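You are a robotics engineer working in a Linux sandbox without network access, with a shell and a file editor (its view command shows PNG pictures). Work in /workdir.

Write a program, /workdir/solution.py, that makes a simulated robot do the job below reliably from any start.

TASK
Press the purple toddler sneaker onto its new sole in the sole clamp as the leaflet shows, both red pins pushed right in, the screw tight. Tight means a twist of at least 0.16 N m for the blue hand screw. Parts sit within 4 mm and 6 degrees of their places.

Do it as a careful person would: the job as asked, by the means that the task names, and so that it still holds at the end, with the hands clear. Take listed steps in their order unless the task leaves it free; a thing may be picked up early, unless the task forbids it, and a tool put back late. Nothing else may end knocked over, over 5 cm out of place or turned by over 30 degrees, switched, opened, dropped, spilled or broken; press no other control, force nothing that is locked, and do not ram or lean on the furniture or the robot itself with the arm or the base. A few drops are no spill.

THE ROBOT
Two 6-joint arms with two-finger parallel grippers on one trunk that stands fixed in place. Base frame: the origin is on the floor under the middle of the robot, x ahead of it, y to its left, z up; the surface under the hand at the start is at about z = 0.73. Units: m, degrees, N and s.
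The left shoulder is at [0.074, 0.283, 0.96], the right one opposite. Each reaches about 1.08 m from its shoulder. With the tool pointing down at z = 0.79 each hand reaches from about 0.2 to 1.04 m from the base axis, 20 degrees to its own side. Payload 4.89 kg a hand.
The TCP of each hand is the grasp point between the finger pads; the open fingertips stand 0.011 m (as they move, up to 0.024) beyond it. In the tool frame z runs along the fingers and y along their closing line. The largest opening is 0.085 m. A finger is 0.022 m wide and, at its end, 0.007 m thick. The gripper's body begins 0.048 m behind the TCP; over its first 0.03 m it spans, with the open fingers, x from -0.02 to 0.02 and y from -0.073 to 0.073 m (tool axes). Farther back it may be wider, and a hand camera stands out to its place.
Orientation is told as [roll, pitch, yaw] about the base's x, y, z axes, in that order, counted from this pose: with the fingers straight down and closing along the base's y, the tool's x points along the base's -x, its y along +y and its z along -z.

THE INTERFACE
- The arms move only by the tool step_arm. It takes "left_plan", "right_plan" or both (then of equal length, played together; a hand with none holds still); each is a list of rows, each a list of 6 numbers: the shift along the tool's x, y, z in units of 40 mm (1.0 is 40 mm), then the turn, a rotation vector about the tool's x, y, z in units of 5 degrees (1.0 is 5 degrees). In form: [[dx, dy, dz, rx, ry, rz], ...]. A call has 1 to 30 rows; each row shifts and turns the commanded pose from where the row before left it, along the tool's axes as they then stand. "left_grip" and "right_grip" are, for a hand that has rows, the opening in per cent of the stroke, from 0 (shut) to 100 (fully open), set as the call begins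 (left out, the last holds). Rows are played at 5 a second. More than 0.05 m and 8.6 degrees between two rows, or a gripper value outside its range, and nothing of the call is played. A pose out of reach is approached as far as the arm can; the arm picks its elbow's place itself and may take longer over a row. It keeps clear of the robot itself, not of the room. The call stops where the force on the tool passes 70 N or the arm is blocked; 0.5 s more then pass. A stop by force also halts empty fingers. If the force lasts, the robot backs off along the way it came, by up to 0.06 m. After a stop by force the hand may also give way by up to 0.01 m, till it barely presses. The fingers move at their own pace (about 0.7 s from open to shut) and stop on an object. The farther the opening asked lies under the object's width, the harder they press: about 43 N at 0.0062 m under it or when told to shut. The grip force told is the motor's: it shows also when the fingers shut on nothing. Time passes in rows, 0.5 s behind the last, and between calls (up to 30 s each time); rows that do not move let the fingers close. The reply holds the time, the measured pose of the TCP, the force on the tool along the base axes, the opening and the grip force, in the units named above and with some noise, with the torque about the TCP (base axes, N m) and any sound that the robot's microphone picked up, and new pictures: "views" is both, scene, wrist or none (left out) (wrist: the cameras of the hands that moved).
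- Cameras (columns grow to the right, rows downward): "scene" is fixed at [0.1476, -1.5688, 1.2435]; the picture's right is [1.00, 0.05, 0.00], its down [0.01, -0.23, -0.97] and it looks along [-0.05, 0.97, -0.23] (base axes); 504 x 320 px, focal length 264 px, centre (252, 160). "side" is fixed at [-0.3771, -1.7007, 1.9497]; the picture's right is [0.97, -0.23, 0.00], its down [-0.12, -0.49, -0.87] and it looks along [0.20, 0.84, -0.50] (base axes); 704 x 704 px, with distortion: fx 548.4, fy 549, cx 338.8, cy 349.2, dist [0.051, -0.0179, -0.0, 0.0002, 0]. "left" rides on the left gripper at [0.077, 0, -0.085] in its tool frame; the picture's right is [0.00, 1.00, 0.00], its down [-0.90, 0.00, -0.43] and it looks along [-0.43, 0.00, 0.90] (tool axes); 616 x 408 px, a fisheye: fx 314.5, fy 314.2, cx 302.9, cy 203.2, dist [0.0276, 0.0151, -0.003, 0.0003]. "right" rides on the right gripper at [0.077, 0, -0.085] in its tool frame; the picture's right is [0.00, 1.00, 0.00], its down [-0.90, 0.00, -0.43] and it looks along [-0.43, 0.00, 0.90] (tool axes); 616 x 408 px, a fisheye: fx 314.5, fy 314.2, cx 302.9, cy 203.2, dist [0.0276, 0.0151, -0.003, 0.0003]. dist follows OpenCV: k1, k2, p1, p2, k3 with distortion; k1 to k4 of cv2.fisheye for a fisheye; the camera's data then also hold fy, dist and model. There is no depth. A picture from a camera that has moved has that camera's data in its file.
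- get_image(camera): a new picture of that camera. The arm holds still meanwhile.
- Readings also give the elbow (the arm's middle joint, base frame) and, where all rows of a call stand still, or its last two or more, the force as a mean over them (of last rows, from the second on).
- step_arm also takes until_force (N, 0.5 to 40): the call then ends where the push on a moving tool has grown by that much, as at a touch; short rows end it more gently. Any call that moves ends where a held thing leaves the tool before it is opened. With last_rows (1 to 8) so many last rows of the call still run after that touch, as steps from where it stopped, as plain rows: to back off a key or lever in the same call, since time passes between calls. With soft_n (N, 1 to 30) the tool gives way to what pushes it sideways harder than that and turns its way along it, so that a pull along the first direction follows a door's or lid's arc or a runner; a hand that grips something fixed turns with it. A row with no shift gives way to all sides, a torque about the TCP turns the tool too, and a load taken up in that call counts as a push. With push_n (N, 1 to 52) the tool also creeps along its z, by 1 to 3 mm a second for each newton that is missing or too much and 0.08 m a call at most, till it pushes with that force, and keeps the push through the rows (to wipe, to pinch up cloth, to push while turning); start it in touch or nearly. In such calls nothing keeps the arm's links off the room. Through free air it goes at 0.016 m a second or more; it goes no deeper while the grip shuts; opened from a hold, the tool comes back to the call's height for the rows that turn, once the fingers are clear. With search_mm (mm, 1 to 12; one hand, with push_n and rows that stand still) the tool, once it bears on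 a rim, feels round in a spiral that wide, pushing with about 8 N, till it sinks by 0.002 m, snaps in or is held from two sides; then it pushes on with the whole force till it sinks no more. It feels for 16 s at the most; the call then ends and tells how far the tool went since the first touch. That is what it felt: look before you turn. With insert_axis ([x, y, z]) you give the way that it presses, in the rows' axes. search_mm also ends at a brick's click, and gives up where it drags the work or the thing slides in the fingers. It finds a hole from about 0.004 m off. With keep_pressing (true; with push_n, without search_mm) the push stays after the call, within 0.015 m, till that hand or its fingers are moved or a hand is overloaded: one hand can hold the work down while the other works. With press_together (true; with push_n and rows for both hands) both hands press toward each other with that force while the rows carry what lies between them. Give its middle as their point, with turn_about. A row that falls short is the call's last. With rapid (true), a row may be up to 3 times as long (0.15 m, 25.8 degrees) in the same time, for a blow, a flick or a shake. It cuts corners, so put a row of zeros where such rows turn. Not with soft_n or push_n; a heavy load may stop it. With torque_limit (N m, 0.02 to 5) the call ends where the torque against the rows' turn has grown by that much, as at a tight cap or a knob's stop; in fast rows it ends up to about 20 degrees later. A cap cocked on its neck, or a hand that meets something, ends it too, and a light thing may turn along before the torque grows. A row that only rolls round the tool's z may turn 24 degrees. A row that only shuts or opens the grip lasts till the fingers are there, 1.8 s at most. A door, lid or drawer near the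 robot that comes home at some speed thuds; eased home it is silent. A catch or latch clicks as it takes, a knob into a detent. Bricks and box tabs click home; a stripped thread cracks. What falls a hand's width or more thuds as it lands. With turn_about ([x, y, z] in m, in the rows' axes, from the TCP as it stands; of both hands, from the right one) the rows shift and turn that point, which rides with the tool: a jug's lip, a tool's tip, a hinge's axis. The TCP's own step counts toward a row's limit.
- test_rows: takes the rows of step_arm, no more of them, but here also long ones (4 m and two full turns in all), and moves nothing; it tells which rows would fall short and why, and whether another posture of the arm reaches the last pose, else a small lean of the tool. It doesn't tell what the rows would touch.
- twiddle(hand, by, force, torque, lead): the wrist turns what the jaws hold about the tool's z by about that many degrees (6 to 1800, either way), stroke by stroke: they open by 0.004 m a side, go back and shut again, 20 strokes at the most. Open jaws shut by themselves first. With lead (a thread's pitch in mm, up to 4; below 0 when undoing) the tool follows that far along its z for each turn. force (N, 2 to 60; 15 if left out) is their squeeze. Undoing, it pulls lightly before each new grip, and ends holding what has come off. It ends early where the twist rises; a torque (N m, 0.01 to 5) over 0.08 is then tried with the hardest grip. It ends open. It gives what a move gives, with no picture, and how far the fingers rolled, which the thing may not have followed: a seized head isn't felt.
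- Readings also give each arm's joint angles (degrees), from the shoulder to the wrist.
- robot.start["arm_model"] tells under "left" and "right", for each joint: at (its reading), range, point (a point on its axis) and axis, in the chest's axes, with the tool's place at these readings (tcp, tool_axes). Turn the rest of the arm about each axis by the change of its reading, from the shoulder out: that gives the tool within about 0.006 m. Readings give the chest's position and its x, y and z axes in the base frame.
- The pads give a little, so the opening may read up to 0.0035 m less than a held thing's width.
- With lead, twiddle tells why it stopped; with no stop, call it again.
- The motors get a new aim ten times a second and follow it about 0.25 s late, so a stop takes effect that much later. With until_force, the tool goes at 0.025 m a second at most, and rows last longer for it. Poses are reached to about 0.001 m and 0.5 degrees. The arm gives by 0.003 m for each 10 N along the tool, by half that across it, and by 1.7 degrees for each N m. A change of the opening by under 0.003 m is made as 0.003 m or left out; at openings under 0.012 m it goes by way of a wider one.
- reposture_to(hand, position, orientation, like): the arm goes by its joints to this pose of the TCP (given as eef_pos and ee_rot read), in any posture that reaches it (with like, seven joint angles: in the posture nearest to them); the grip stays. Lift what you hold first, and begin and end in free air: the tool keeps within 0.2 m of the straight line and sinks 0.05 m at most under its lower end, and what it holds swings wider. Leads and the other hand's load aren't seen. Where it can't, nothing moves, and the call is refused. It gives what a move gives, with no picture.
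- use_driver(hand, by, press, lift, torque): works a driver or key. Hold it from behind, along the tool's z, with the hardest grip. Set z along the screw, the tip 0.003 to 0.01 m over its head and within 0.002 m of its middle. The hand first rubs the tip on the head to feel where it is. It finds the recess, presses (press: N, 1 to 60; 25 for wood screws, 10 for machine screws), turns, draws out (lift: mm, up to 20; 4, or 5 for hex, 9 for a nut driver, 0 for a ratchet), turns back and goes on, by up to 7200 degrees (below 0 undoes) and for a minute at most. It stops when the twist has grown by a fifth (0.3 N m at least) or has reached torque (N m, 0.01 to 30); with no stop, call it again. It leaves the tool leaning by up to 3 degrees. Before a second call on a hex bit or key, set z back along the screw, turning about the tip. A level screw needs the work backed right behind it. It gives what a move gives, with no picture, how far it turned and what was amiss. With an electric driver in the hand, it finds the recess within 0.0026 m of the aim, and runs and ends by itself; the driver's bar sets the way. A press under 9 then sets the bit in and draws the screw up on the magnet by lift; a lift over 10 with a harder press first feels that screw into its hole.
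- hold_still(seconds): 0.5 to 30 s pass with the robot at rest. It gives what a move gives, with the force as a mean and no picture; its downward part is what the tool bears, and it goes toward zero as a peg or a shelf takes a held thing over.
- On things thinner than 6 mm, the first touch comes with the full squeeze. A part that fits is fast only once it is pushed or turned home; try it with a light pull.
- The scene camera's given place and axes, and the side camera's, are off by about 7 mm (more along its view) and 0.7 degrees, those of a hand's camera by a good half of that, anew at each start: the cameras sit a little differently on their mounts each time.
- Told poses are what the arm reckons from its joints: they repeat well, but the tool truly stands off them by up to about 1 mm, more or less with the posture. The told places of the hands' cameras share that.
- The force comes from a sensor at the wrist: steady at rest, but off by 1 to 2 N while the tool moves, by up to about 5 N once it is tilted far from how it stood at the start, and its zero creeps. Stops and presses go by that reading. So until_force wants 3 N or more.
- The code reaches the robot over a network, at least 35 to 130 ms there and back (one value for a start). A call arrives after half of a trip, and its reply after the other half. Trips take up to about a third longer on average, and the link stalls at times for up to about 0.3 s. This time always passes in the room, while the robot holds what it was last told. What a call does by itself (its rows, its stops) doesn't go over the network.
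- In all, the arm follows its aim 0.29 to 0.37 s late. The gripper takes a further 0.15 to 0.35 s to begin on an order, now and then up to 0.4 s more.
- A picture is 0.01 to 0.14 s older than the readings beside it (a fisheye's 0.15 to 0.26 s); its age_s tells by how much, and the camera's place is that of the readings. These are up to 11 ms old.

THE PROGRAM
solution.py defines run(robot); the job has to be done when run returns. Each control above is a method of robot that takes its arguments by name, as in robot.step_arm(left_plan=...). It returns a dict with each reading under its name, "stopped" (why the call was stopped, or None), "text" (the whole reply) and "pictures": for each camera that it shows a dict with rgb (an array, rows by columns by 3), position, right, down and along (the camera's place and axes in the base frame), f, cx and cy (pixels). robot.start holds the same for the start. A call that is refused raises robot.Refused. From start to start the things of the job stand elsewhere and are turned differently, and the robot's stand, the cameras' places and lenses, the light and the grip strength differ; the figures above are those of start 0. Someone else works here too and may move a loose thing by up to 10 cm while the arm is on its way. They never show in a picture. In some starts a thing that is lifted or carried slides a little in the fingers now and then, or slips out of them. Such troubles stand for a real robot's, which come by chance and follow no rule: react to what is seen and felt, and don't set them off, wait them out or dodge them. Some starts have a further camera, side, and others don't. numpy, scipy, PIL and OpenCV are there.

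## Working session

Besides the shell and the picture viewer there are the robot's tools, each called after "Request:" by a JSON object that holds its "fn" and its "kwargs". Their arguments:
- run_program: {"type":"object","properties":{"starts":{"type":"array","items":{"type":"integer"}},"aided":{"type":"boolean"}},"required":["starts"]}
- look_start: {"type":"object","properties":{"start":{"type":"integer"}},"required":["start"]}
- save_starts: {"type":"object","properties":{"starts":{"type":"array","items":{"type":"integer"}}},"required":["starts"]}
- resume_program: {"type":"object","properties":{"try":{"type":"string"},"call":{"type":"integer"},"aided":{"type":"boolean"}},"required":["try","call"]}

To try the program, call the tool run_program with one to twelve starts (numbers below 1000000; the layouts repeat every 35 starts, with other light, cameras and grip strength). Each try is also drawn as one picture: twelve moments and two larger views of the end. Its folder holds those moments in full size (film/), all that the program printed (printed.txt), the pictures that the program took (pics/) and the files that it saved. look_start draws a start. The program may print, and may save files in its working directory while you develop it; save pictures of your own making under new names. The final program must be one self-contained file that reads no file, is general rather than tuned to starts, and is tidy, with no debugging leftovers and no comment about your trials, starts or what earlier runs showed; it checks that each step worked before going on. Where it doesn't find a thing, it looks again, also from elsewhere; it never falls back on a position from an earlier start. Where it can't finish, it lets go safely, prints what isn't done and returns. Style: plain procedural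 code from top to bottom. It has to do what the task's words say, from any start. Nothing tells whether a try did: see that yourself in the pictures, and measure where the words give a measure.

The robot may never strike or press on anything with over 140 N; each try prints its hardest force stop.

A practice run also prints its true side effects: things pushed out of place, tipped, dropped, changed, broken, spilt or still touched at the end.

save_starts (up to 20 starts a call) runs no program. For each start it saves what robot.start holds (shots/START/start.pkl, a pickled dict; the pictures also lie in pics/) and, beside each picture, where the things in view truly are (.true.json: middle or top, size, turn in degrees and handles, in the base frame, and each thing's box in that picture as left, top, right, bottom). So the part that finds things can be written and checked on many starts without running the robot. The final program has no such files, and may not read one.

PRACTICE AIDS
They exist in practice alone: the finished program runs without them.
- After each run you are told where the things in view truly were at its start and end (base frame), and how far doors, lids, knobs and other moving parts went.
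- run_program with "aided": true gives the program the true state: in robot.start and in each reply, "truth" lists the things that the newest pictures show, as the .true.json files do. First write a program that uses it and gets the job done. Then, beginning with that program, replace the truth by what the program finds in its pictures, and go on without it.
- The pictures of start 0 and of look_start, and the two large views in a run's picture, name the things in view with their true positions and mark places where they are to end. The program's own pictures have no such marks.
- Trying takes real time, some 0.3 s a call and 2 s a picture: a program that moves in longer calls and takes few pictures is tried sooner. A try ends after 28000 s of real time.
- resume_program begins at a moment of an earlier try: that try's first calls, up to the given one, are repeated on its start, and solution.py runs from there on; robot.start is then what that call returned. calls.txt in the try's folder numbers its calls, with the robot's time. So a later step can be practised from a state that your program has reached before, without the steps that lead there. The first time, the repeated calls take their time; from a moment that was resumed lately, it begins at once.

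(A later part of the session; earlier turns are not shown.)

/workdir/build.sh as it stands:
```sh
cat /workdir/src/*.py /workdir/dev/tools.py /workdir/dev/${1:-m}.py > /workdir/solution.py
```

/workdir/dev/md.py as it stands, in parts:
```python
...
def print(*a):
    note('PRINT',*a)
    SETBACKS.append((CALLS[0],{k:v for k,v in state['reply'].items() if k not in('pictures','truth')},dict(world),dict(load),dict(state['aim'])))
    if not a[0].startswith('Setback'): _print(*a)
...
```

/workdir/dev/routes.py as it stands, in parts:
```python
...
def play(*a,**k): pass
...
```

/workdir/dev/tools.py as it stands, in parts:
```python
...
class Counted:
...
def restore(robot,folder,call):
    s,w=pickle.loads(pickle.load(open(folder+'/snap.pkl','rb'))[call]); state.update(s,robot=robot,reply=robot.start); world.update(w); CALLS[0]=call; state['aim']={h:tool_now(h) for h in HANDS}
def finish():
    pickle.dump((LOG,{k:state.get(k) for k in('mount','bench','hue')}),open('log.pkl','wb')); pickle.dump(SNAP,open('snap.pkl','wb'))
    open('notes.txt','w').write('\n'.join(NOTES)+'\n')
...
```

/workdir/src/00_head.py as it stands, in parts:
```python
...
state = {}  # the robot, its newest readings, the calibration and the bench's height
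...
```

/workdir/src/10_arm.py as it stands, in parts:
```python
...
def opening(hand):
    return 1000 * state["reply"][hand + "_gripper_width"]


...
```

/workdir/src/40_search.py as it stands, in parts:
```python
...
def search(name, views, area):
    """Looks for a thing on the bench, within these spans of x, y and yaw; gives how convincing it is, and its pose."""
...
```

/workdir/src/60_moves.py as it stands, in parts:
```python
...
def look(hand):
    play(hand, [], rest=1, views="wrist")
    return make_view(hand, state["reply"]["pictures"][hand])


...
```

Request:
{"fn": "run_program", "kwargs": {"starts": [2,57,58,59,60,61,62,63,64,65,66,67]}}

```text
start 2: the program ran to its end; ended at 1181 s after 391 calls; force stops 0; side effects: none; picture: runs/028_start2/film.png
truly, at the start (base frame, m): shaped foam pad middle [0.653, 0.272, 0.735], turned -88.0 degrees; small white sole middle [0.796, 0.223, 0.735], turned 3.0 degrees; purple toddler sneaker middle [0.764, -0.235, 0.758], turned 11.0 degrees; wooden pressing block middle [0.94, -0.138, 0.765], turned -61.0 degrees; cross beam middle [0.742, -0.037, 0.745], turned -83.0 degrees; red lock pin middle [0.647, 0.099, 0.739], turned -140.0 degrees; red lock pin middle [0.654, -0.098, 0.739], turned -145.0 degrees; blue hand screw middle [0.932, -0.311, 0.742], turned 178.0 degrees
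truly, at the end (base frame, m): shaped foam pad middle [0.86, -0.019, 0.751], turned -91.0 degrees; small white sole middle [0.861, -0.019, 0.761], turned -90.0 degrees; purple toddler sneaker middle [0.861, -0.02, 0.794], turned -89.0 degrees; wooden pressing block middle [0.859, 0.02, 0.809], turned -89.0 degrees; cross beam middle [0.86, -0.02, 0.869], turned -90.0 degrees; red lock pin middle [0.856, 0.1, 0.865], turned -90.0 degrees; red lock pin middle [0.855, -0.14, 0.865], turned -90.0 degrees; blue hand screw middle [0.86, 0.021, 0.881], turned 99.0 degrees; small polishing brush middle [0.74, 0.465, 0.741], turned 0.0 degrees; blue kit box right front ear middle [0.702, 0.581, 0.731], turned to -0.0 degrees (shut 90.0, open 0.0); blue kit box inner wall middle [0.653, 0.7, 0.731], turned to 0.0 degrees (shut 90.0, open 0.0); blue kit box wall top middle [0.678, 0.7, 0.731], turned to -0.0 degrees (shut 90.0, open 0.0); blue kit box front wall middle [0.704, 0.7, 0.731], turned to -0.0 degrees (shut 90.0, open 0.0); blue kit box right side middle [0.793, 0.581, 0.731], turned to 0.0 degrees (shut 90.0, open 0.0)
truly, parts that move: blue kit box right front ear turns from 90 (shut) to 0 (open) degrees: -0 at the start, -0 to -0 on the way, -0 at the end; blue kit box inner wall turns from 90 (shut) to 0 (open) degrees: 0 at the start, 0 to 0 on the way, 0 at the end; blue kit box wall top turns from 90 (shut) to 0 (open) degrees: -0 at the start, -0 to -0 on the way, -0 at the end; blue kit box front wall turns from 90 (shut) to 0 (open) degrees: -0 at the start, -0 to -0 on the way, -0 at the end; blue kit box right side turns from 90 (shut) to 0 (open) degrees: 0 at the start, 0 to 0 on the way, 0 at the end; blue kit box right back ear turns from 90 (shut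) to 0 (open) degrees: 0 at the start, 0 to 0 on the way, 0 at the end; blue kit box right lid wing turns from 90 (shut) to 0 (open) degrees: 0 at the start, 0 to 0 on the way, 0 at the end
Done: the sneaker is pressed onto its sole, both pins are in and the screw is tight.

start 57: the program ran to its end; ended at 1202 s after 421 calls; force stops 0; side effects: none; picture: runs/028_start57/film.png
truly, at the start (base frame, m): shaped foam pad middle [0.776, 0.34, 0.735], turned -112.0 degrees; small white sole middle [0.842, 0.186, 0.735], turned -5.0 degrees; purple toddler sneaker middle [0.816, -0.228, 0.758], turned 4.0 degrees; wooden pressing block middle [0.779, -0.047, 0.765], turned -53.0 degrees; cross beam middle [0.725, -0.02, 0.745], turned -90.0 degrees; red lock pin middle [0.652, 0.063, 0.739], turned 120.0 degrees; red lock pin middle [0.659, -0.287, 0.739], turned 144.0 degrees; blue hand screw middle [0.972, -0.258, 0.742], turned 102.0 degrees
truly, at the end (base frame, m): shaped foam pad middle [0.861, -0.019, 0.751], turned -90.0 degrees; small white sole middle [0.861, -0.019, 0.761], turned -89.0 degrees; purple toddler sneaker middle [0.861, -0.02, 0.794], turned -91.0 degrees; wooden pressing block middle [0.86, 0.022, 0.809], turned 93.0 degrees; cross beam middle [0.86, -0.021, 0.869], turned -90.0 degrees; red lock pin middle [0.856, 0.099, 0.865], turned -90.0 degrees; red lock pin middle [0.855, -0.141, 0.865], turned -90.0 degrees; blue hand screw middle [0.86, 0.02, 0.881], turned 89.0 degrees; small polishing brush middle [0.74, 0.465, 0.741], turned 0.0 degrees; blue kit box right front ear middle [0.702, 0.581, 0.731], turned to -0.0 degrees (shut 90.0, open 0.0); blue kit box inner wall middle [0.653, 0.7,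 0.731], turned to 0.0 degrees (shut 90.0, open 0.0); blue kit box wall top middle [0.678, 0.7, 0.731], turned to -0.0 degrees (shut 90.0, open 0.0); blue kit box front wall middle [0.704, 0.7, 0.731], turned to -0.0 degrees (shut 90.0, open 0.0); blue kit box right side middle [0.793, 0.581, 0.731], turned to 0.0 degrees (shut 90.0, open 0.0)
truly, parts that move: blue kit box right front ear turns from 90 (shut) to 0 (open) degrees: -0 at the start, -0 to -0 on the way, -0 at the end; blue kit box inner wall turns from 90 (shut) to 0 (open) degrees: 0 at the start, 0 to 0 on the way, 0 at the end; blue kit box wall top turns from 90 (shut) to 0 (open) degrees: -0 at the start, -0 to -0 on the way, -0 at the end; blue kit box front wall turns from 90 (shut) to 0 (open) degrees: -0 at the start, -0 to -0 on the way, -0 at the end; blue kit box right side turns from 90 (shut) to 0 (open) degrees: 0 at the start, 0 to 0 on the way, 0 at the end; blue kit box right back ear turns from 90 (shut) to 0 (open) degrees: 0 at the start, 0 to 0 on the way, 0 at the end; blue kit box right lid wing turns from 90 (shut) to 0 (open) degrees: 0 at the start, 0 to 0 on the way, 0 at the end; blue kit box back wall turns from 90 (shut) to 0 (open) degrees: -0 at the start, -0 to -0 on the way, -0 at the end
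Done: the sneaker is pressed onto its sole, both pins are in and the screw is tight.

start 58: the program ran to its end; ended at 1177 s after 390 calls; force stops 0; side effects: none; picture: runs/028_start58/film.png
truly, at the start (base frame, m): shaped foam pad middle [0.814, 0.344, 0.735], turned 9.0 degrees; small white sole middle [0.764, 0.17, 0.735], turned 6.0 degrees; purple toddler sneaker middle [0.869, -0.206, 0.758], turned -169.0 degrees; wooden pressing block middle [0.761, -0.328, 0.765], turned 170.0 degrees; cross beam middle [0.716, -0.046, 0.745], turned -91.0 degrees; red lock pin middle [0.66, -0.029, 0.739], turned 167.0 degrees; red lock pin middle [0.636, -0.357, 0.739], turned 121.0 degrees; blue hand screw middle [1.02, -0.369, 0.742], turned 68.0 degrees
truly, at the end (base frame, m): shaped foam pad middle [0.86, -0.02, 0.751], turned -91.0 degrees; small white sole middle [0.86, -0.02, 0.761], turned -90.0 degrees; purple toddler sneaker middle [0.861, -0.02, 0.794], turned -91.0 degrees; wooden pressing block middle [0.86, 0.02, 0.809], turned -89.0 degrees; cross beam middle [0.86, -0.02, 0.869], turned -90.0 degrees; red lock pin middle [0.855, 0.101, 0.865], turned -90.0 degrees; red lock pin middle [0.855, -0.14, 0.865], turned -90.0 degrees; blue hand screw middle [0.86, 0.021, 0.881], turned 39.0 degrees; small polishing brush middle [0.74, 0.465, 0.741], turned 0.0 degrees; blue kit box right front ear middle [0.702, 0.581, 0.731], turned to -0.0 degrees (shut 90.0, open 0.0); blue kit box inner wall middle [0.653, 0.7, 0.731], turned to 0.0 degrees (shut 90.0, open 0.0); blue kit box front wall middle [0.704, 0.7, 0.731], turned to -0.0 degrees (shut 90.0, open 0.0); blue kit box right side middle [0.793, 0.581,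 0.731], turned to 0.0 degrees (shut 90.0, open 0.0)
truly, parts that move: blue kit box right front ear turns from 90 (shut) to 0 (open) degrees: -0 at the start, -0 to -0 on the way, -0 at the end; blue kit box inner wall turns from 90 (shut) to 0 (open) degrees: 0 at the start, 0 to 0 on the way, 0 at the end; blue kit box wall top turns from 90 (shut) to 0 (open) degrees: -0 at the start, -0 to -0 on the way, -0 at the end; blue kit box front wall turns from 90 (shut) to 0 (open) degrees: -0 at the start, -0 to -0 on the way, -0 at the end; blue kit box right side turns from 90 (shut) to 0 (open) degrees: 0 at the start, 0 to 0 on the way, 0 at the end; blue kit box right back ear turns from 90 (shut) to 0 (open) degrees: 0 at the start, 0 to 0 on the way, 0 at the end; blue kit box right lid wing turns from 90 (shut) to 0 (open) degrees: 0 at the start, 0 to 0 on the way, 0 at the end; blue kit box back wall turns from 90 (shut) to 0 (open) degrees: -0 at the start, -0 to -0 on the way, -0 at the end
Done: the sneaker is pressed onto its sole, both pins are in and the screw is tight.

start 59: the program ran to its end; ended at 1143 s after 373 calls; force stops 0; side effects: none; picture: runs/028_start59/film.png
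truly, at the start (base frame, m): shaped foam pad middle [0.788, 0.392, 0.735], turned 131.0 degrees; small white sole middle [0.848, 0.211, 0.735], turned 2.0 degrees; purple toddler sneaker middle [0.773, -0.17, 0.758], turned -7.0 degrees; wooden pressing block middle [0.694, -0.279, 0.765], turned 165.0 degrees; cross beam middle [0.716, 0.028, 0.745], turned -91.0 degrees; red lock pin middle [0.638, 0.319, 0.739], turned -15.0 degrees; red lock pin middle [0.642, -0.198, 0.739], turned -1.0 degrees; blue hand screw middle [0.925, -0.26, 0.766], turned -145.0 degrees; small polishing brush middle [0.74, 0.515, 0.741], turned 0.0 degrees
truly, at the end (base frame, m): shaped foam pad middle [0.86, 0.031, 0.751], turned -91.0 degrees; small white sole middle [0.861, 0.03, 0.761], turned -90.0 degrees; purple toddler sneaker middle [0.86, 0.031, 0.794], turned -91.0 degrees; wooden pressing block middle [0.86, 0.072, 0.809], turned 90.0 degrees; cross beam middle [0.86, 0.03, 0.869], turned -90.0 degrees; red lock pin middle [0.856, 0.15, 0.864], turned -90.0 degrees; red lock pin middle [0.855, -0.09, 0.865], turned -90.0 degrees; blue hand screw middle [0.86, 0.071, 0.881], turned -51.0 degrees; small polishing brush middle [0.74, 0.515, 0.741], turned 0.0 degrees; blue kit box inner wall middle [0.653, 0.75, 0.731], turned to 0.0 degrees (shut 90.0, open 0.0); blue kit box right side middle [0.793, 0.631, 0.731], turned to 0.0 degrees (shut 90.0, open 0.0); blue kit box front wall middle [0.704, 0.75, 0.731], turned to -0.0 degrees (shut 90.0, open 0.0)
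truly, parts that move: blue kit box right front ear turns from 90 (shut) to 0 (open) degrees: -0 at the start, -0 to -0 on the way, -0 at the end; blue kit box inner wall turns from 90 (shut) to 0 (open) degrees: 0 at the start, 0 to 0 on the way, 0 at the end; blue kit box right side turns from 90 (shut) to 0 (open) degrees: 0 at the start, 0 to 0 on the way, 0 at the end; blue kit box wall top turns from 90 (shut) to 0 (open) degrees: -0 at the start, -0 to -0 on the way, -0 at the end; blue kit box front wall turns from 90 (shut) to 0 (open) degrees: -0 at the start, -0 to -0 on the way, -0 at the end; blue kit box right back ear turns from 90 (shut) to 0 (open) degrees: 0 at the start, 0 to 0 on the way, 0 at the end; blue kit box right lid wing turns from 90 (shut) to 0 (open) degrees: 0 at the start, 0 to 0 on the way, 0 at the end; blue kit box back wall turns from 90 (shut) to 0 (open) degrees: -0 at the start, -0 to -0 on the way, -0 at the end
Done: the sneaker is pressed onto its sole, both pins are in and the screw is tight.

start 60: the program ran to its end; ended at 1326 s after 444 calls; force stops 0; side effects: none; picture: runs/028_start60/film.png
truly, at the start (base frame, m): shaped foam pad middle [0.8, 0.379, 0.735], turned -1.0 degrees; small white sole middle [0.755, 0.194, 0.735], turned 0.0 degrees; purple toddler sneaker middle [0.827, -0.241, 0.758], turned 7.0 degrees; wooden pressing block middle [0.819, -0.339, 0.765], turned 59.0 degrees; cross beam middle [0.766, 0.005, 0.745], turned -93.0 degrees; red lock pin middle [0.694, 0.098, 0.739], turned -57.0 degrees; red lock pin middle [0.664, -0.166, 0.739], turned 89.0 degrees; blue hand screw middle [1.001, -0.269, 0.742], turned 168.0 degrees
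truly, at the end (base frame, m): shaped foam pad middle [0.861, -0.02, 0.751], turned -91.0 degrees; small white sole middle [0.861, -0.02, 0.761], turned -90.0 degrees; purple toddler sneaker middle [0.861, -0.02, 0.794], turned -91.0 degrees; wooden pressing block middle [0.86, 0.018, 0.809], turned 91.0 degrees; cross beam middle [0.86, -0.02, 0.869], turned -90.0 degrees; red lock pin middle [0.855, 0.1, 0.865], turned -90.0 degrees; red lock pin middle [0.855, -0.14, 0.865], turned -90.0 degrees; blue hand screw middle [0.86, 0.021, 0.881], turned 97.0 degrees; small polishing brush middle [0.74, 0.465, 0.741], turned 0.0 degrees; blue kit box right front ear middle [0.702, 0.581, 0.731], turned to -0.0 degrees (shut 90.0, open 0.0); blue kit box inner wall middle [0.653, 0.7, 0.731], turned to 0.0 degrees (shut 90.0, open 0.0); blue kit box wall top middle [0.678, 0.7, 0.731], turned to -0.0 degrees (shut 90.0, open 0.0); blue kit box front wall middle [0.704, 0.7, 0.731], turned to -0.0 degrees (shut 90.0, open 0.0); blue kit box right side middle [0.793, 0.581, 0.731], turned to 0.0 degrees (shut 90.0, open 0.0)
truly, parts that move: blue kit box right front ear turns from 90 (shut) to 0 (open) degrees: -0 at the start, -0 to -0 on the way, -0 at the end; blue kit box inner wall turns from 90 (shut) to 0 (open) degrees: 0 at the start, 0 to 0 on the way, 0 at the end; blue kit box wall top turns from 90 (shut) to 0 (open) degrees: -0 at the start, -0 to -0 on the way, -0 at the end; blue kit box front wall turns from 90 (shut) to 0 (open) degrees: -0 at the start, -0 to -0 on the way, -0 at the end; blue kit box right side turns from 90 (shut) to 0 (open) degrees: 0 at the start, 0 to 0 on the way, 0 at the end; blue kit box right back ear turns from 90 (shut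) to 0 (open) degrees: 0 at the start, 0 to 0 on the way, 0 at the end; blue kit box right lid wing turns from 90 (shut) to 0 (open) degrees: 0 at the start, 0 to 0 on the way, 0 at the end
Done: the sneaker is pressed onto its sole, both pins are in and the screw is tight.

start 61: the program ran to its end; ended at 1226 s after 417 calls; force stops 0; side effects: none; picture: runs/028_start61/film.png
truly, at the start (base frame, m): shaped foam pad middle [0.73, 0.331, 0.735], turned -158.0 degrees; small white sole middle [0.713, 0.178, 0.735], turned -3.0 degrees; purple toddler sneaker middle [0.825, -0.215, 0.758], turned -12.0 degrees; wooden pressing block middle [0.812, -0.312, 0.765], turned 66.0 degrees; cross beam middle [0.759, -0.017, 0.745], turned -97.0 degrees; red lock pin middle [0.657, -0.034, 0.739], turned 99.0 degrees; red lock pin middle [0.675, -0.297, 0.739], turned 84.0 degrees; blue hand screw middle [0.981, -0.321, 0.742], turned 94.0 degrees
truly, at the end (base frame, m): shaped foam pad middle [0.861, -0.02, 0.751], turned -90.0 degrees; small white sole middle [0.86, -0.02, 0.761], turned -90.0 degrees; purple toddler sneaker middle [0.862, -0.02, 0.794], turned -89.0 degrees; wooden pressing block middle [0.859, 0.02, 0.809], turned -89.0 degrees; cross beam middle [0.86, -0.02, 0.869], turned -90.0 degrees; red lock pin middle [0.856, 0.1, 0.865], turned -90.0 degrees; red lock pin middle [0.855, -0.14, 0.865], turned -90.0 degrees; blue hand screw middle [0.86, 0.021, 0.881], turned 101.0 degrees; small polishing brush middle [0.74, 0.465, 0.741], turned 0.0 degrees; blue kit box right front ear middle [0.702, 0.581, 0.731], turned to -0.0 degrees (shut 90.0, open 0.0); blue kit box inner wall middle [0.653, 0.7, 0.731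], turned to 0.0 degrees (shut 90.0, open 0.0); blue kit box front wall middle [0.704, 0.7, 0.731], turned to -0.0 degrees (shut 90.0, open 0.0); blue kit box right side middle [0.793, 0.581, 0.731], turned to 0.0 degrees (shut 90.0, open 0.0)
truly, parts that move: blue kit box right front ear turns from 90 (shut) to 0 (open) degrees: -0 at the start, -0 to -0 on the way, -0 at the end; blue kit box inner wall turns from 90 (shut) to 0 (open) degrees: 0 at the start, 0 to 0 on the way, 0 at the end; blue kit box wall top turns from 90 (shut) to 0 (open) degrees: -0 at the start, -0 to -0 on the way, -0 at the end; blue kit box front wall turns from 90 (shut) to 0 (open) degrees: -0 at the start, -0 to -0 on the way, -0 at the end; blue kit box right side turns from 90 (shut) to 0 (open) degrees: 0 at the start, 0 to 0 on the way, 0 at the end; blue kit box right back ear turns from 90 (shut) to 0 (open) degrees: 0 at the start, 0 to 0 on the way, 0 at the end; blue kit box right lid wing turns from 90 (shut) to 0 (open) degrees: 0 at the start, 0 to 0 on the way, 0 at the end
Done: the sneaker is pressed onto its sole, both pins are in and the screw is tight.

start 62: the program ran to its end; ended at 1235 s after 421 calls; force stops 0; side effects: none; picture: runs/028_start62/film.png
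truly, at the start (base frame, m): shaped foam pad middle [0.791, 0.347, 0.735], turned -147.0 degrees; small white sole middle [0.867, 0.208, 0.735], turned -4.0 degrees; purple toddler sneaker middle [0.809, -0.233, 0.758], turned -7.0 degrees; wooden pressing block middle [0.945, -0.377, 0.765], turned -138.0 degrees; cross beam middle [0.665, -0.314, 0.745], turned -90.0 degrees; red lock pin middle [0.68, 0.201, 0.739], turned 138.0 degrees; red lock pin middle [0.722, 0.009, 0.739], turned 2.0 degrees; blue hand screw middle [0.972, -0.272, 0.742], turned -22.0 degrees
truly, at the end (base frame, m): shaped foam pad middle [0.861, -0.019, 0.751], turned -91.0 degrees; small white sole middle [0.861, -0.019, 0.761], turned -90.0 degrees; purple toddler sneaker middle [0.861, -0.021, 0.794], turned -92.0 degrees; wooden pressing block middle [0.861, 0.02, 0.809], turned -89.0 degrees; cross beam middle [0.86, -0.02, 0.869], turned -90.0 degrees; red lock pin middle [0.856, 0.1, 0.865], turned -90.0 degrees; red lock pin middle [0.855, -0.14, 0.865], turned -90.0 degrees; blue hand screw middle [0.86, 0.021, 0.881], turned 94.0 degrees; small polishing brush middle [0.74, 0.465, 0.741], turned 0.0 degrees; blue kit box right front ear middle [0.702, 0.581, 0.731], turned to -0.0 degrees (shut 90.0, open 0.0); blue kit box inner wall middle [0.653, 0.7, 0.731], turned to 0.0 degrees (shut 90.0, open 0.0); blue kit box wall top middle [0.678, 0.7, 0.731], turned to -0.0 degrees (shut 90.0, open 0.0); blue kit box front wall middle [0.704, 0.7, 0.731], turned to -0.0 degrees (shut 90.0, open 0.0); blue kit box right side middle [0.793, 0.581, 0.731], turned to 0.0 degrees (shut 90.0, open 0.0)
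truly, parts that move: blue kit box right front ear turns from 90 (shut) to 0 (open) degrees: -0 at the start, -0 to -0 on the way, -0 at the end; blue kit box inner wall turns from 90 (shut) to 0 (open) degrees: 0 at the start, 0 to 0 on the way, 0 at the end; blue kit box wall top turns from 90 (shut) to 0 (open) degrees: -0 at the start, -0 to -0 on the way, -0 at the end; blue kit box front wall turns from 90 (shut) to 0 (open) degrees: -0 at the start, -0 to -0 on the way, -0 at the end; blue kit box right side turns from 90 (shut) to 0 (open) degrees: 0 at the start, 0 to 0 on the way, 0 at the end; blue kit box right back ear turns from 90 (shut) to 0 (open) degrees: 0 at the start, 0 to 0 on the way, 0 at the end; blue kit box right lid wing turns from 90 (shut) to 0 (open) degrees: 0 at the start, 0 to 0 on the way, 0 at the end; blue kit box back wall turns from 90 (shut) to 0 (open) degrees: -0 at the start, -0 to -0 on the way, -0 at the end
Done: the sneaker is pressed onto its sole, both pins are in and the screw is tight.

start 63: the program ran to its end; ended at 1332 s after 448 calls; force stops 0; side effects: none; picture: runs/028_start63/film.png
truly, at the start (base frame, m): shaped foam pad middle [0.884, 0.367, 0.735], turned -173.0 degrees; small white sole middle [0.802, 0.181, 0.735], turned 2.0 degrees; purple toddler sneaker middle [0.761, -0.281, 0.758], turned -153.0 degrees; wooden pressing block middle [1.009, -0.224, 0.765], turned 137.0 degrees; cross beam middle [0.745, -0.04, 0.745], turned -100.0 degrees; red lock pin middle [0.639, 0.111, 0.739], turned -163.0 degrees; red lock pin middle [0.656, -0.056, 0.739], turned -128.0 degrees; blue hand screw middle [0.952, -0.314, 0.742], turned -150.0 degrees
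truly, at the end (base frame, m): shaped foam pad middle [0.86, -0.019, 0.751], turned -91.0 degrees; small white sole middle [0.861, -0.02, 0.761], turned -90.0 degrees; purple toddler sneaker middle [0.863, -0.021, 0.794], turned -90.0 degrees; wooden pressing block middle [0.859, 0.02, 0.809], turned -89.0 degrees; cross beam middle [0.86, -0.021, 0.869], turned -90.0 degrees; red lock pin middle [0.855, 0.099, 0.865], turned -90.0 degrees; red lock pin middle [0.855, -0.141, 0.865], turned 90.0 degrees; blue hand screw middle [0.86, 0.02, 0.881], turned 98.0 degrees; small polishing brush middle [0.74, 0.465, 0.741], turned 0.0 degrees; blue kit box inner wall middle [0.653, 0.7, 0.731], turned to 0.0 degrees (shut 90.0, open 0.0); blue kit box wall top middle [0.678, 0.7, 0.731], turned to -0.0 degrees (shut 90.0, open 0.0); blue kit box front wall middle [0.704, 0.7, 0.731], turned to -0.0 degrees (shut 90.0, open 0.0); blue kit box right side middle [0.793, 0.581, 0.731], turned to 0.0 degrees (shut 90.0, open 0.0)
truly, parts that move: blue kit box right front ear turns from 90 (shut) to 0 (open) degrees: -0 at the start, -0 to -0 on the way, -0 at the end; blue kit box inner wall turns from 90 (shut) to 0 (open) degrees: 0 at the start, 0 to 0 on the way, 0 at the end; blue kit box wall top turns from 90 (shut) to 0 (open) degrees: -0 at the start, -0 to -0 on the way, -0 at the end; blue kit box front wall turns from 90 (shut) to 0 (open) degrees: -0 at the start, -0 to -0 on the way, -0 at the end; blue kit box right side turns from 90 (shut) to 0 (open) degrees: 0 at the start, 0 to 0 on the way, 0 at the end; blue kit box right back ear turns from 90 (shut) to 0 (open) degrees: 0 at the start, 0 to 0 on the way, 0 at the end; blue kit box right lid wing turns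 from 90 (shut) to 0 (open) degrees: 0 at the start, 0 to 0 on the way, 0 at the end; blue kit box back wall turns from 90 (shut) to 0 (open) degrees: -0 at the start, -0 to -0 on the way, -0 at the end
Done: the sneaker is pressed onto its sole, both pins are in and the screw is tight.

start 64: the program ran to its end; ended at 1082 s after 359 calls; force stops 0; side effects: none; picture: runs/028_start64/film.png
truly, at the start (base frame, m): shaped foam pad middle [0.782, 0.327, 0.735], turned -25.0 degrees; small white sole middle [0.761, 0.197, 0.735], turned 0.0 degrees; purple toddler sneaker middle [0.887, -0.221, 0.758], turned 2.0 degrees; wooden pressing block middle [1.051, -0.286, 0.765], turned 92.0 degrees; cross beam middle [0.755, -0.038, 0.745], turned -83.0 degrees; red lock pin middle [0.67, 0.062, 0.739], turned 27.0 degrees; red lock pin middle [0.666, -0.041, 0.739], turned -6.0 degrees; blue hand screw middle [0.799, -0.349, 0.742], turned 52.0 degrees; small polishing brush middle [0.74, 0.465, 0.741], turned 0.0 degrees
truly, at the end (base frame, m): shaped foam pad middle [0.86, -0.02, 0.751], turned -91.0 degrees; small white sole middle [0.86, -0.02, 0.761], turned -90.0 degrees; purple toddler sneaker middle [0.863, -0.02, 0.794], turned -90.0 degrees; wooden pressing block middle [0.859, 0.02, 0.809], turned -88.0 degrees; cross beam middle [0.86, -0.02, 0.869], turned -90.0 degrees; red lock pin middle [0.856, 0.1, 0.865], turned -90.0 degrees; red lock pin middle [0.855, -0.14, 0.865], turned -90.0 degrees; blue hand screw middle [0.86, 0.021, 0.881], turned 98.0 degrees; small polishing brush middle [0.74, 0.465, 0.741], turned 0.0 degrees; blue kit box right front ear middle [0.702, 0.581, 0.731], turned to -0.0 degrees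 (shut 90.0, open 0.0); blue kit box inner wall middle [0.653, 0.7, 0.731], turned to 0.0 degrees (shut 90.0, open 0.0); blue kit box wall top middle [0.678, 0.7, 0.731], turned to -0.0 degrees (shut 90.0, open 0.0); blue kit box front wall middle [0.704, 0.7, 0.731], turned to -0.0 degrees (shut 90.0, open 0.0); blue kit box right side middle [0.793, 0.581, 0.731], turned to 0.0 degrees (shut 90.0, open 0.0)
truly, parts that move: blue kit box right front ear turns from 90 (shut) to 0 (open) degrees: -0 at the start, -0 to -0 on the way, -0 at the end; blue kit box inner wall turns from 90 (shut) to 0 (open) degrees: 0 at the start, 0 to 0 on the way, 0 at the end; blue kit box wall top turns from 90 (shut) to 0 (open) degrees: -0 at the start, -0 to -0 on the way, -0 at the end; blue kit box front wall turns from 90 (shut) to 0 (open) degrees: -0 at the start, -0 to -0 on the way, -0 at the end; blue kit box right side turns from 90 (shut) to 0 (open) degrees: 0 at the start, 0 to 0 on the way, 0 at the end; blue kit box right back ear turns from 90 (shut) to 0 (open) degrees: 0 at the start, 0 to 0 on the way, 0 at the end; blue kit box right lid wing turns from 90 (shut) to 0 (open) degrees: 0 at the start, 0 to 0 on the way, 0 at the end
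Done: the sneaker is pressed onto its sole, both pins are in and the screw is tight.

start 65: the program ran to its end; ended at 1106 s after 372 calls; force stops 0; side effects: none; picture: runs/028_start65/film.png
truly, at the start (base frame, m): shaped foam pad middle [0.939, 0.387, 0.735], turned 113.0 degrees; small white sole middle [0.811, 0.197, 0.735], turned -3.0 degrees; purple toddler sneaker middle [0.869, -0.223, 0.758], turned -10.0 degrees; wooden pressing block middle [0.639, -0.099, 0.765], turned -84.0 degrees; cross beam middle [0.723, -0.022, 0.745], turned -100.0 degrees; red lock pin middle [0.66, 0.22, 0.739], turned 146.0 degrees; red lock pin middle [0.685, -0.2, 0.739], turned -60.0 degrees; blue hand screw middle [0.765, -0.331, 0.742], turned 53.0 degrees; small polishing brush middle [0.74, 0.465, 0.741], turned 0.0 degrees
truly, at the end (base frame, m): shaped foam pad middle [0.86, -0.019, 0.751], turned -90.0 degrees; small white sole middle [0.86, -0.02, 0.761], turned -90.0 degrees; purple toddler sneaker middle [0.862, -0.02, 0.794], turned -89.0 degrees; wooden pressing block middle [0.86, 0.02, 0.809], turned -89.0 degrees; cross beam middle [0.86, -0.02, 0.869], turned -90.0 degrees; red lock pin middle [0.855, 0.1, 0.865], turned -90.0 degrees; red lock pin middle [0.855, -0.14, 0.865], turned -90.0 degrees; blue hand screw middle [0.86, 0.021, 0.881], turned -173.0 degrees; small polishing brush middle [0.74, 0.465, 0.741], turned 0.0 degrees; blue kit box right front ear middle [0.702, 0.581, 0.731], turned to -0.0 degrees (shut 90.0, open 0.0); blue kit box inner wall middle [0.653, 0.7, 0.731], turned to 0.0 degrees (shut 90.0, open 0.0); blue kit box front wall middle [0.704, 0.7, 0.731], turned to -0.0 degrees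 (shut 90.0, open 0.0); blue kit box right side middle [0.793, 0.581, 0.731], turned to 0.0 degrees (shut 90.0, open 0.0)
truly, parts that move: blue kit box right front ear turns from 90 (shut) to 0 (open) degrees: -0 at the start, -0 to -0 on the way, -0 at the end; blue kit box inner wall turns from 90 (shut) to 0 (open) degrees: 0 at the start, 0 to 0 on the way, 0 at the end; blue kit box wall top turns from 90 (shut) to 0 (open) degrees: -0 at the start, -0 to -0 on the way, -0 at the end; blue kit box front wall turns from 90 (shut) to 0 (open) degrees: -0 at the start, -0 to -0 on the way, -0 at the end; blue kit box right side turns from 90 (shut) to 0 (open) degrees: 0 at the start, 0 to 0 on the way, 0 at the end; blue kit box right back ear turns from 90 (shut) to 0 (open) degrees: 0 at the start, 0 to 0 on the way, 0 at the end; blue kit box right lid wing turns from 90 (shut) to 0 (open) degrees: 0 at the start, 0 to 0 on the way, 0 at the end; blue kit box lid turns from 90 (shut) to 0 (open) degrees: -0 at the start, -0 to -0 on the way, -0 at the end
Done: the sneaker is pressed onto its sole, both pins are in and the screw is tight.

start 66: the program ran to its end; ended at 1663 s after 518 calls; force stops 0; side effects: none; picture: runs/028_start66/film.png
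truly, at the start (base frame, m): shaped foam pad middle [0.84, 0.301, 0.735], turned 172.0 degrees; small white sole middle [0.833, 0.181, 0.735], turned 1.0 degrees; purple toddler sneaker middle [0.81, -0.23, 0.758], turned 3.0 degrees; wooden pressing block middle [0.718, -0.333, 0.765], turned 140.0 degrees; cross beam middle [0.726, -0.034, 0.745], turned -95.0 degrees; red lock pin middle [0.659, 0.225, 0.739], turned 163.0 degrees; red lock pin middle [0.66, -0.108, 0.739], turned 10.0 degrees; blue hand screw middle [1.027, -0.332, 0.742], turned -167.0 degrees
truly, at the end (base frame, m): shaped foam pad middle [0.861, -0.02, 0.751], turned -91.0 degrees; small white sole middle [0.861, -0.019, 0.761], turned -90.0 degrees; purple toddler sneaker middle [0.86, -0.019, 0.794], turned -91.0 degrees; wooden pressing block middle [0.858, 0.02, 0.809], turned 90.0 degrees; cross beam middle [0.86, -0.02, 0.869], turned -90.0 degrees; red lock pin middle [0.855, 0.1, 0.865], turned -90.0 degrees; red lock pin middle [0.855, -0.14, 0.865], turned -90.0 degrees; blue hand screw middle [0.86, 0.021, 0.881], turned 98.0 degrees; small polishing brush middle [0.74, 0.465, 0.741], turned 0.0 degrees; blue kit box right front ear middle [0.702, 0.581, 0.731], turned to -0.0 degrees (shut 90.0, open 0.0); blue kit box inner wall middle [0.653, 0.7, 0.731], turned to 0.0 degrees (shut 90.0, open 0.0); blue kit box wall top middle [0.678, 0.7, 0.731], turned to -0.0 degrees (shut 90.0, open 0.0); blue kit box front wall middle [0.704, 0.7, 0.731], turned to -0.0 degrees (shut 90.0, open 0.0); blue kit box right side middle [0.793, 0.581, 0.731], turned to 0.0 degrees (shut 90.0, open 0.0)
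truly, parts that move: blue kit box right front ear turns from 90 (shut) to 0 (open) degrees: -0 at the start, -0 to -0 on the way, -0 at the end; blue kit box inner wall turns from 90 (shut) to 0 (open) degrees: 0 at the start, 0 to 0 on the way, 0 at the end; blue kit box wall top turns from 90 (shut) to 0 (open) degrees: -0 at the start, -0 to -0 on the way, -0 at the end; blue kit box front wall turns from 90 (shut) to 0 (open) degrees: -0 at the start, -0 to -0 on the way, -0 at the end; blue kit box right side turns from 90 (shut) to 0 (open) degrees: 0 at the start, 0 to 0 on the way, 0 at the end; blue kit box right back ear turns from 90 (shut) to 0 (open) degrees: 0 at the start, 0 to 0 on the way, 0 at the end; blue kit box right lid wing turns from 90 (shut) to 0 (open) degrees: 0 at the start, 0 to 0 on the way, 0 at the end; blue kit box back wall turns from 90 (shut) to 0 (open) degrees: -0 at the start, -0 to -0 on the way, -0 at the end
Done: the sneaker is pressed onto its sole, both pins are in and the screw is tight.

start 67: the program ran to its end; ended at 988 s after 336 calls; force stops 0; side effects: none; picture: runs/028_start67/film.png
truly, at the start (base frame, m): shaped foam pad middle [0.718, 0.367, 0.735], turned -177.0 degrees; small white sole middle [0.868, 0.181, 0.735], turned -7.0 degrees; purple toddler sneaker middle [0.8, -0.225, 0.758], turned 0.0 degrees; wooden pressing block middle [0.835, -0.305, 0.765], turned 131.0 degrees; cross beam middle [0.706, -0.051, 0.745], turned 56.0 degrees; red lock pin middle [0.71, 0.115, 0.739], turned -114.0 degrees; red lock pin middle [0.65, -0.321, 0.739], turned -131.0 degrees; blue hand screw middle [0.924, -0.374, 0.742], turned 88.0 degrees; small polishing brush middle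 [0.74, 0.465, 0.741], turned 0.0 degrees
truly, at the end (base frame, m): shaped foam pad middle [0.86, -0.019, 0.751], turned -91.0 degrees; small white sole middle [0.86, -0.02, 0.761], turned -91.0 degrees; purple toddler sneaker middle [0.86, -0.021, 0.794], turned -92.0 degrees; wooden pressing block middle [0.86, 0.019, 0.809], turned 91.0 degrees; cross beam middle [0.86, -0.019, 0.869], turned -90.0 degrees; red lock pin middle [0.855, 0.1, 0.865], turned -90.0 degrees; red lock pin middle [0.855, -0.14, 0.865], turned -90.0 degrees; blue hand screw middle [0.86, 0.022, 0.881], turned 98.0 degrees; small polishing brush middle [0.74, 0.465, 0.741], turned 0.0 degrees; blue kit box right front ear middle [0.702, 0.581, 0.731], turned to -0.0 degrees (shut 90.0, open 0.0); blue kit box inner wall middle [0.653, 0.7, 0.731], turned to 0.0 degrees (shut 90.0, open 0.0); blue kit box wall top middle [0.678, 0.7, 0.731], turned to -0.0 degrees (shut 90.0, open 0.0); blue kit box front wall middle [0.704, 0.7, 0.731], turned to -0.0 degrees (shut 90.0, open 0.0); blue kit box right side middle [0.793, 0.581, 0.731], turned to 0.0 degrees (shut 90.0, open 0.0)
truly, parts that move: blue kit box right front ear turns from 90 (shut) to 0 (open) degrees: -0 at the start, -0 to -0 on the way, -0 at the end; blue kit box inner wall turns from 90 (shut) to 0 (open) degrees: 0 at the start, 0 to 0 on the way, 0 at the end; blue kit box wall top turns from 90 (shut) to 0 (open) degrees: -0 at the start, -0 to -0 on the way, -0 at the end; blue kit box front wall turns from 90 (shut) to 0 (open) degrees: -0 at the start, -0 to -0 on the way, -0 at the end; blue kit box right side turns from 90 (shut) to 0 (open) degrees: 0 at the start, 0 to 0 on the way, 0 at the end; blue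 kit box right back ear turns from 90 (shut) to 0 (open) degrees: 0 at the start, 0 to 0 on the way, 0 at the end; blue kit box right lid wing turns from 90 (shut) to 0 (open) degrees: 0 at the start, 0 to 0 on the way, 0 at the end
Done: the sneaker is pressed onto its sole, both pins are in and the screw is tight.
```

```bash
cd /workdir; cat > s.sh <<'E'
# s.sh RUN : setbacks and odd events of each try
for d in /workdir/runs/$1_*; do echo "== $(basename $d) $(grep stroke $d/notes.txt | tail -1 | awk '{print $5}') $(tail -1 $d/notes.txt | sed 's/.*wall/wall/')"; grep -E "Setback|TEXT|shove |pushed|moved|plan [a-z ]*False|Trace" $d/notes.txt | sed 's/array//g; s/PRINT Setback/!/; s/wall.*//; s/  */ /g; s/; the commanded.*//' | cut -c1-${W:-100}; done
E
sh s.sh 028
```

```text
== 028_start2 0.26 wall 1815 cpu 220
[c109 v42] !: the sneaker has shifted too far in the fingers 
[c227 v83] !: the first pin is no longer where it was 
== 028_start57 0.31 wall 1754 cpu 182
[c56 v24] !: the pad has shifted too far in the fingers 
[c286 v105] pushed 1.41 [-1.83 0.14 0.28] [-5.3 -0.2 1.6]
== 028_start58 0.31 wall 1741 cpu 195
[c39 v15] TEXT STOP stopped in row 6 (left hand): the held thing left the tool
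[c40 v15] TEXT STOP stopped in row 1 (left hand): the held thing left the tool
[c41 v16] TEXT STOP stopped in row 5 (left hand): the held thing left the tool
[c41 v16] !: stopped in row 5 (left hand): the held thing left the tool
[c60 v21] TEXT STOP stopped in row 6 (left hand): the held thing left the tool
[c127 v44] !: there is no free way for the right hand 
== 028_start59 0.26 wall 1631 cpu 200
[c57 v24] plan sole False False 5.34 12.00 [ 0. 0. -1.] [ 0. -0. -1.]
[c117 v42] !: the sneaker is no longer where it was 
== 028_start60 0.28 wall 1915 cpu 220
[c56 v24] !: the pad has shifted too far in the fingers 
[c125 v45] !: the sole has shifted too far in the fingers 
[c219 v73] TEXT STOP stopped in row 10 (right hand): the held thing left the tool
[c219 v73] !: stopped in row 10 (right hand): the held thing left the tool
== 028_start61 0.29 wall 1710 cpu 196
[c55 v24] !: the pad has shifted too far in the fingers 
[c174 v63] TEXT STOP stopped in row 6 (right hand): the held thing left the tool
[c174 v63] !: stopped in row 6 (right hand): the held thing left the tool
== 028_start62 0.27 wall 1739 cpu 209
[c38 v15] TEXT STOP stopped in row 6 (left hand): the held thing left the tool
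[c40 v16] TEXT STOP stopped in row 4 (left hand): the held thing left the tool
[c40 v16] !: stopped in row 4 (left hand): the held thing left the tool
[c60 v21] TEXT STOP stopped in row 1 (left hand): the held thing left the tool
[c61 v22] TEXT STOP stopped in row 6 (left hand): the held thing left the tool
[c61 v22] !: stopped in row 6 (left hand): the held thing left the tool
[c80 v27] TEXT STOP stopped in row 6 (left hand): the held thing left the tool
[c81 v27] TEXT STOP stopped in row 1 (left hand): the held thing left the tool
[c81 v28] !: the pad cannot be made out in the fingers 
[c82 v28] TEXT STOP stopped in row 4 (left hand): the held thing left the tool
[c101 v34] !: the pad is not in the fingers 
[c102 v34] TEXT STOP stopped in row 1 (left hand): the held thing left the tool
== 028_start63 0.27 wall 2018 cpu 282
[c102 v38] TEXT STOP stopped in row 8 (right hand): the held thing left the tool
[c102 v38] !: stopped in row 8 (right hand): the held thing left the tool
[c215 v77] TEXT STOP stopped in row 1 (left hand): the held thing left the tool
[c215 v77] !: stopped in row 1 (left hand): the held thing left the tool
[c237 v83] TEXT STOP stopped in row 4 (left hand): the held thing left the tool
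[c237 v83] !: stopped in row 4 (left hand): the held thing left the tool
[c248 v86] plan first pin False False 6.51 12.00 [-0.03 -0.87 -0.5 ] [ 0. -0.5 -0.87]
[c311 v106] TEXT STOP stopped in row 7 (right hand): the held thing left the tool
[c311 v106] !: stopped in row 7 (right hand): the held thing left the tool
== 028_start64 0.28 wall 1593 cpu 189
[c119 v46] plan block False False 3.97 12.00 [ 0.5 0.02 -0.87] [ 0. 0.5 -0.87]
== 028_start65 0.28 wall 1580 cpu 173
[c264 v97] TEXT STOP stopped in row 4 (right hand): the held thing left the tool
[c264 v97] !: stopped in row 4 (right hand): the held thing left the tool
== 028_start66 0.26 wall 2514 cpu 445
[c109 v40] TEXT STOP stopped in row 2 (right hand): the held thing left the tool
[c109 v40] !: stopped in row 2 (right hand): the held thing left the tool
[c158 v57] plan sneaker False True 14.86 12.00 [ 0.16 -0.51 -0.84] [0.54 0.54 0.64]
[c335 v117] TEXT STOP stopped in row 1 (right hand): the held thing left the tool
[c335 v117] !: stopped in row 1 (right hand): the held thing left the tool
[c346 v120] plan second pin False False 6.05 12.00 [ 0.76 0.1 -0.64] [ 0.46 0.45 -0.77]
[c357 v123] TEXT STOP stopped in row 11 (right hand): the held thing left the tool
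[c357 v123] !: stopped in row 11 (right hand): the held thing left the tool
[c368 v126] plan second pin False False 6.05 12.00 [ 0.77 0.01 -0.64] [ 0.64 -0. -0.77]
== 028_start67 0.26 wall 1471 cpu 150
```

```bash
cd /workdir && grep -c 'Setback.*left the tool' runs/02[3-6]*/notes.txt | grep -v ':0' | tr '\n' ' '; echo; sed 's/array//g; s/; the commanded.*//' runs/028_start62/notes.txt | sed -n '13,60p' | cut -c1-150
```

```text
runs/025_start30/notes.txt:1 runs/026_start17/notes.txt:2 runs/026_start2/notes.txt:1 
[c30 v13] SNAP pad wall 408 cpu 58
[c30 v13] plan pad True False 2.11 12.00 [-0.15 -0.09 -0.98] [-0.01 -0.17 -0.98]
[c34 v14] pick pad left 0.29 [-0.21 -1.01  0.    0.    0.   -0.03] 0.28 []
[c37 v15]   between 0.29 None [-0.18  0.25  1.08]
[c38 v15] TEXT STOP stopped in row 6 (left hand): the held thing left the tool
[c38 v15]   shut 52 43.20 6.20 [-0.57  0.07  2.21]
[c39 v16]   load 0.26 0.81 [-0.58  0.09 -2.41 -0.22  0.82  1.67] 41.60
[c40 v16] TEXT STOP stopped in row 4 (left hand): the held thing left the tool
[c40 v16] PRINT Setback: stopped in row 4 (left hand): the held thing left the tool
[c51 v19] find pad 0.33 [ 790.32  346.12  730.6    -0.     -0.   -147.36] []
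[c51 v19] plan pad True False 4.63 12.00 [ 0.  0. -1.] [ 0.  0. -1.]
[c55 v20] pick pad left 0.28 [ 0.27 -0.92  0.    0.    0.    0.21] 0.28 []
[c58 v21]   between 0.29 None [-0.13  0.14  0.76]
[c59 v21]   shut 52 40.40 0.10 [-0.39  0.09  2.28]
[c60 v21] TEXT STOP stopped in row 1 (left hand): the held thing left the tool
[c60 v22]   load 0.15 0.76 [ 0.2  -4.92  0.22 -0.03 -0.45 -0.68] 48.00
[c61 v22] TEXT STOP stopped in row 6 (left hand): the held thing left the tool
[c61 v22] PRINT Setback: stopped in row 6 (left hand): the held thing left the tool
[c72 v25] find pad 0.34 [ 789.61  346.46  730.6    -0.     -0.   -148.78] []
[c72 v25] plan pad True False 7.13 12.00 [ 0.  0. -1.] [ 0.  0. -1.]
[c76 v26] pick pad left 0.31 [ 0.03 -0.99  0.    0.    0.    0.02] 0.31 []
[c79 v27]   between 0.29 None [-0.09 -0.06  0.48]
[c80 v27] TEXT STOP stopped in row 6 (left hand): the held thing left the tool
[c80 v27]   shut 52 36.80 22.60 [-0.34  0.23  1.46]
[c81 v27] TEXT STOP stopped in row 1 (left hand): the held thing left the tool
[c81 v28]   load 0.06 0.71 [-0.33  0.58 -0.06 -0.06  0.17  1.8 ] 48.80
[c81 v28] PRINT Setback: the pad cannot be made out in the fingers wall 611 cpu 90
[c82 v28] TEXT STOP stopped in row 4 (left hand): the held thing left the tool
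[c92 v31] find pad 0.34 [ 789.54  345.67  730.6    -0.     -0.   -147.2 ] []
[c92 v31] plan pad True False 10.27 12.00 [-0.13 -0.11 -0.98] [-0.01 -0.17 -0.98]
[c96 v32] pick pad left 0.28 [-0.09 -1.1   0.    0.    0.    0.31] 0.28 []
[c99 v33]   between 0.30 None [-0.34  0.06  0.76]
[c100 v33]   shut 52 42.40 1.10 [-0.63  0.09  2.12]
[c101 v34] PRINT Setback: the pad is not in the fingers wall 691 cpu 107
[c102 v34] TEXT STOP stopped in row 1 (left hand): the held thing left the tool
[c112 v37] find pad 0.31 [ 793.38  343.47  730.6    -0.     -0.   -137.53] []
[c112 v37] plan pad True False 8.28 12.00 [ 0.  0. -1.] [ 0.  0. -1.]
[c116 v38] pick pad left 0.28 [ 0.08 -0.77  0.    0.    0.   -0.02] 0.28 []
[c119 v39]   between 0.33 None [-0.23  0.07  0.49]
[c120 v39]   shut 52 43.20 5.80 [-0.48 -0.1   2.22]
[c121 v40]   load 0.30 0.81 [-1.26 -0.16 -0.57  0.05  0.54  0.55] 42.40
[c129 v42]   load 0.51 0.81 [-0.43  0.14  0.43  0.5  -0.59 -0.28] 42.40
[c132 v44]   load 0.51 0.81 [-0.75  0.07 -0.06 -0.17 -0.07  0.07] 42.40
[c135 v44]   down True [ 0.49 -0.18  0.15] [-0.3  0.4  1. ]
[c137 v46]   load 0.54 0.81 [-0.27  0.02  0.06 -0.2  -0.01  0.05] 42.40
[c137 v46]   seated [-0.1   0.44  0.21 -0.42 -0.    0.24]
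[c141 v48]   after 0.51 [-0.01  0.23  0.29 -0.13 -0.04 -0.55] []
[c141 v48] SNAP sole wall 843 cpu 130
```

```bash
cd /workdir && cat > dev/grips.py <<'E'
import glob,re,sys
for d in sorted(glob.glob('/workdir/runs/'+sys.argv[1]+'*')):
    name=None; out={}
    try: L=open(d+'/notes.txt').read().split('\n')
    except: continue
    for l in L:
        m=re.search(r'\] pick (?:first |second )?(\w+)',l)
        if m: name=m.group(1)
        m=re.search(r'  shut (\S+) (\S+) (\S+)',l)
        if m: out.setdefault(name,[]).append([float(m.group(1)),float(m.group(3)),[float(m.group(2))]])
        if '  load' in l and name in out: out[name][-1][2].append(float(l.split()[-1]))
    f=lambda n:' '.join('%d:%.0fN(%.1f-%.1f)'%(w,F,min(o),max(o)) for w,F,o in out.get(n,[]))
    print(d[14:],'sole',out.get('sole',[[0,0]])[0][1],'| pad',f('pad'),'| sn',f('sneaker'))
E
python dev/grips.py '02[568]'
```

```text
025_start22 sole 21.5 | pad 52:6N(44.0-44.0) 52:6N(43.2-43.2) 52:6N(43.6-44.0) | sn 
025_start25 sole 28.3 | pad 52:7N(43.2-43.2) 52:7N(43.2-43.2) 52:6N(42.9-43.2) 52:7N(42.4-43.2) | sn 56:16N(49.9-49.9) 56:17N(50.7-50.7)
025_start26 sole 32.9 | pad 52:6N(43.6-43.6) 52:8N(43.2-43.2) | sn 56:21N(50.2-50.2) 56:14N(48.5-48.5)
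025_start27 sole 41.8 | pad 52:9N(43.3-43.3) 52:9N(42.8-42.8) | sn 56:24N(49.1-49.1) 54:6N(44.7-44.7)
025_start28 sole 36.4 | pad 52:6N(43.2-43.2) | sn 56:20N(49.3-49.3) 56:20N(46.8-49.3)
025_start30 sole 20.8 | pad 52:8N(43.7-43.7) 51:8N(42.3-42.3) 52:9N(43.1-43.7) | sn 56:10N(47.9-47.9) 38:10N(29.7-30.0) 56:8N(46.5-47.6) 56:20N(46.8-50.7)
026_start17 sole 21.7 | pad 52:7N(43.5-44.1) | sn 56:13N(50.0-50.0) 52:6N(44.5-44.5) 56:6N(46.0-47.1)
026_start2 sole 39.6 | pad 52:8N(43.7-43.9) | sn 56:19N(49.7-49.7)
026_start32 sole 29.8 | pad 52:7N(44.0-44.0) | sn 56:16N(50.8-51.2)
026_start34 sole 39.0 | pad 52:8N(43.2-43.2) | sn 52:13N(43.5-44.2) 56:22N(49.6-49.9)
026_start38 sole 34.5 | pad 52:8N(42.5-42.5) | sn 56:19N(49.3-49.3)
026_start39 sole 25.5 | pad 52:7N(44.1-44.1) | sn 56:11N(49.3-49.3)
026_start42 sole 19.8 | pad 52:7N(43.2-43.5) | sn 56:15N(50.7-51.3)
026_start43 sole 22.8 | pad 52:7N(43.6-43.6) | sn 56:12N(50.1-50.1)
026_start44 sole 29.5 | pad 52:6N(43.2-43.6) | sn 56:16N(50.1-50.1)
026_start45 sole 20.8 | pad 52:6N(43.5-44.0) | sn 56:12N(50.0-50.5)
026_start46 sole 25.1 | pad 52:9N(43.7-43.7) | sn 56:19N(49.9-49.9)
026_start47 sole 19.5 | pad 52:6N(43.1-43.6) | sn 56:15N(50.8-50.8)
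028_start2 sole 33.9 | pad 52:8N(43.7-43.9) | sn 56:20N(50.8-50.8) 56:22N(49.7-50.8)
028_start57 sole 18.4 | pad 52:7N(42.8-43.2) 52:6N(43.2-43.2) | sn 56:18N(50.8-50.8)
028_start58 sole 40.4 | pad 52:12N(42.4-49.2) 52:11N(41.6-45.6) | sn 52:18N(44.1-44.1) 56:18N(48.5-48.5)
028_start59 sole 18.6 | pad 52:7N(44.0-44.0) | sn 56:13N(51.3-51.7)
028_start60 sole 24.5 | pad 52:8N(42.8-42.8) 52:8N(42.8-42.8) | sn 56:19N(50.7-50.7)
028_start61 sole 31.7 | pad 52:9N(43.5-43.5) 52:8N(43.1-43.1) | sn 56:10N(46.4-48.1)
028_start62 sole 41.6 | pad 52:6N(41.6-43.2) 52:0N(40.4-48.0) 52:23N(36.8-48.8) 52:1N(42.4-42.4) 52:6N(42.4-43.2) | sn 56:28N(50.0-50.4)
028_start63 sole 35.6 | pad 52:7N(42.9-42.9) | sn 56:21N(49.9-49.9) 54:6N(44.8-44.8)
028_start64 sole 33.2 | pad 52:6N(42.9-43.2) | sn 54:9N(44.7-45.2)
028_start65 sole 29.0 | pad 52:6N(42.8-43.7) | sn 56:9N(48.4-48.4)
028_start66 sole 22.4 | pad 52:7N(43.3-43.7) | sn 56:15N(51.1-51.4) 52:14N(44.8-45.9) 56:20N(52.2-52.5) 56:15N(47.7-51.1)
028_start67 sole 31.7 | pad 52:7N(43.2-43.2) | sn 56:29N(51.1-51.1)
```

```bash
cd /workdir && cat > dev/x.py <<'E'
def run(robot):
    robot=Counted(robot); restore(robot,'/workdir/runs/028_start62',30); h='left'
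    for ws in ((41,),(47,),(44,),(48,44,41),(37,),(33,),(25,),(0,),(41,)):
        out=[]
        for w in ws: s=play(h,[],w,rest=6)
        for i in range(9):
            out.append('%.1f/%.0f%s'%(opening(h),state['reply'][h+'_finger_force'],'!' if s else '')); s=play(h,[],rest=1+i%3)
        print(ws,' '.join(out)); look(h)
        play(h,[],64,rest=6); play(h,[],64,rest=10)
    finish()
E
sh build.sh x
```

```text
(no output)
```

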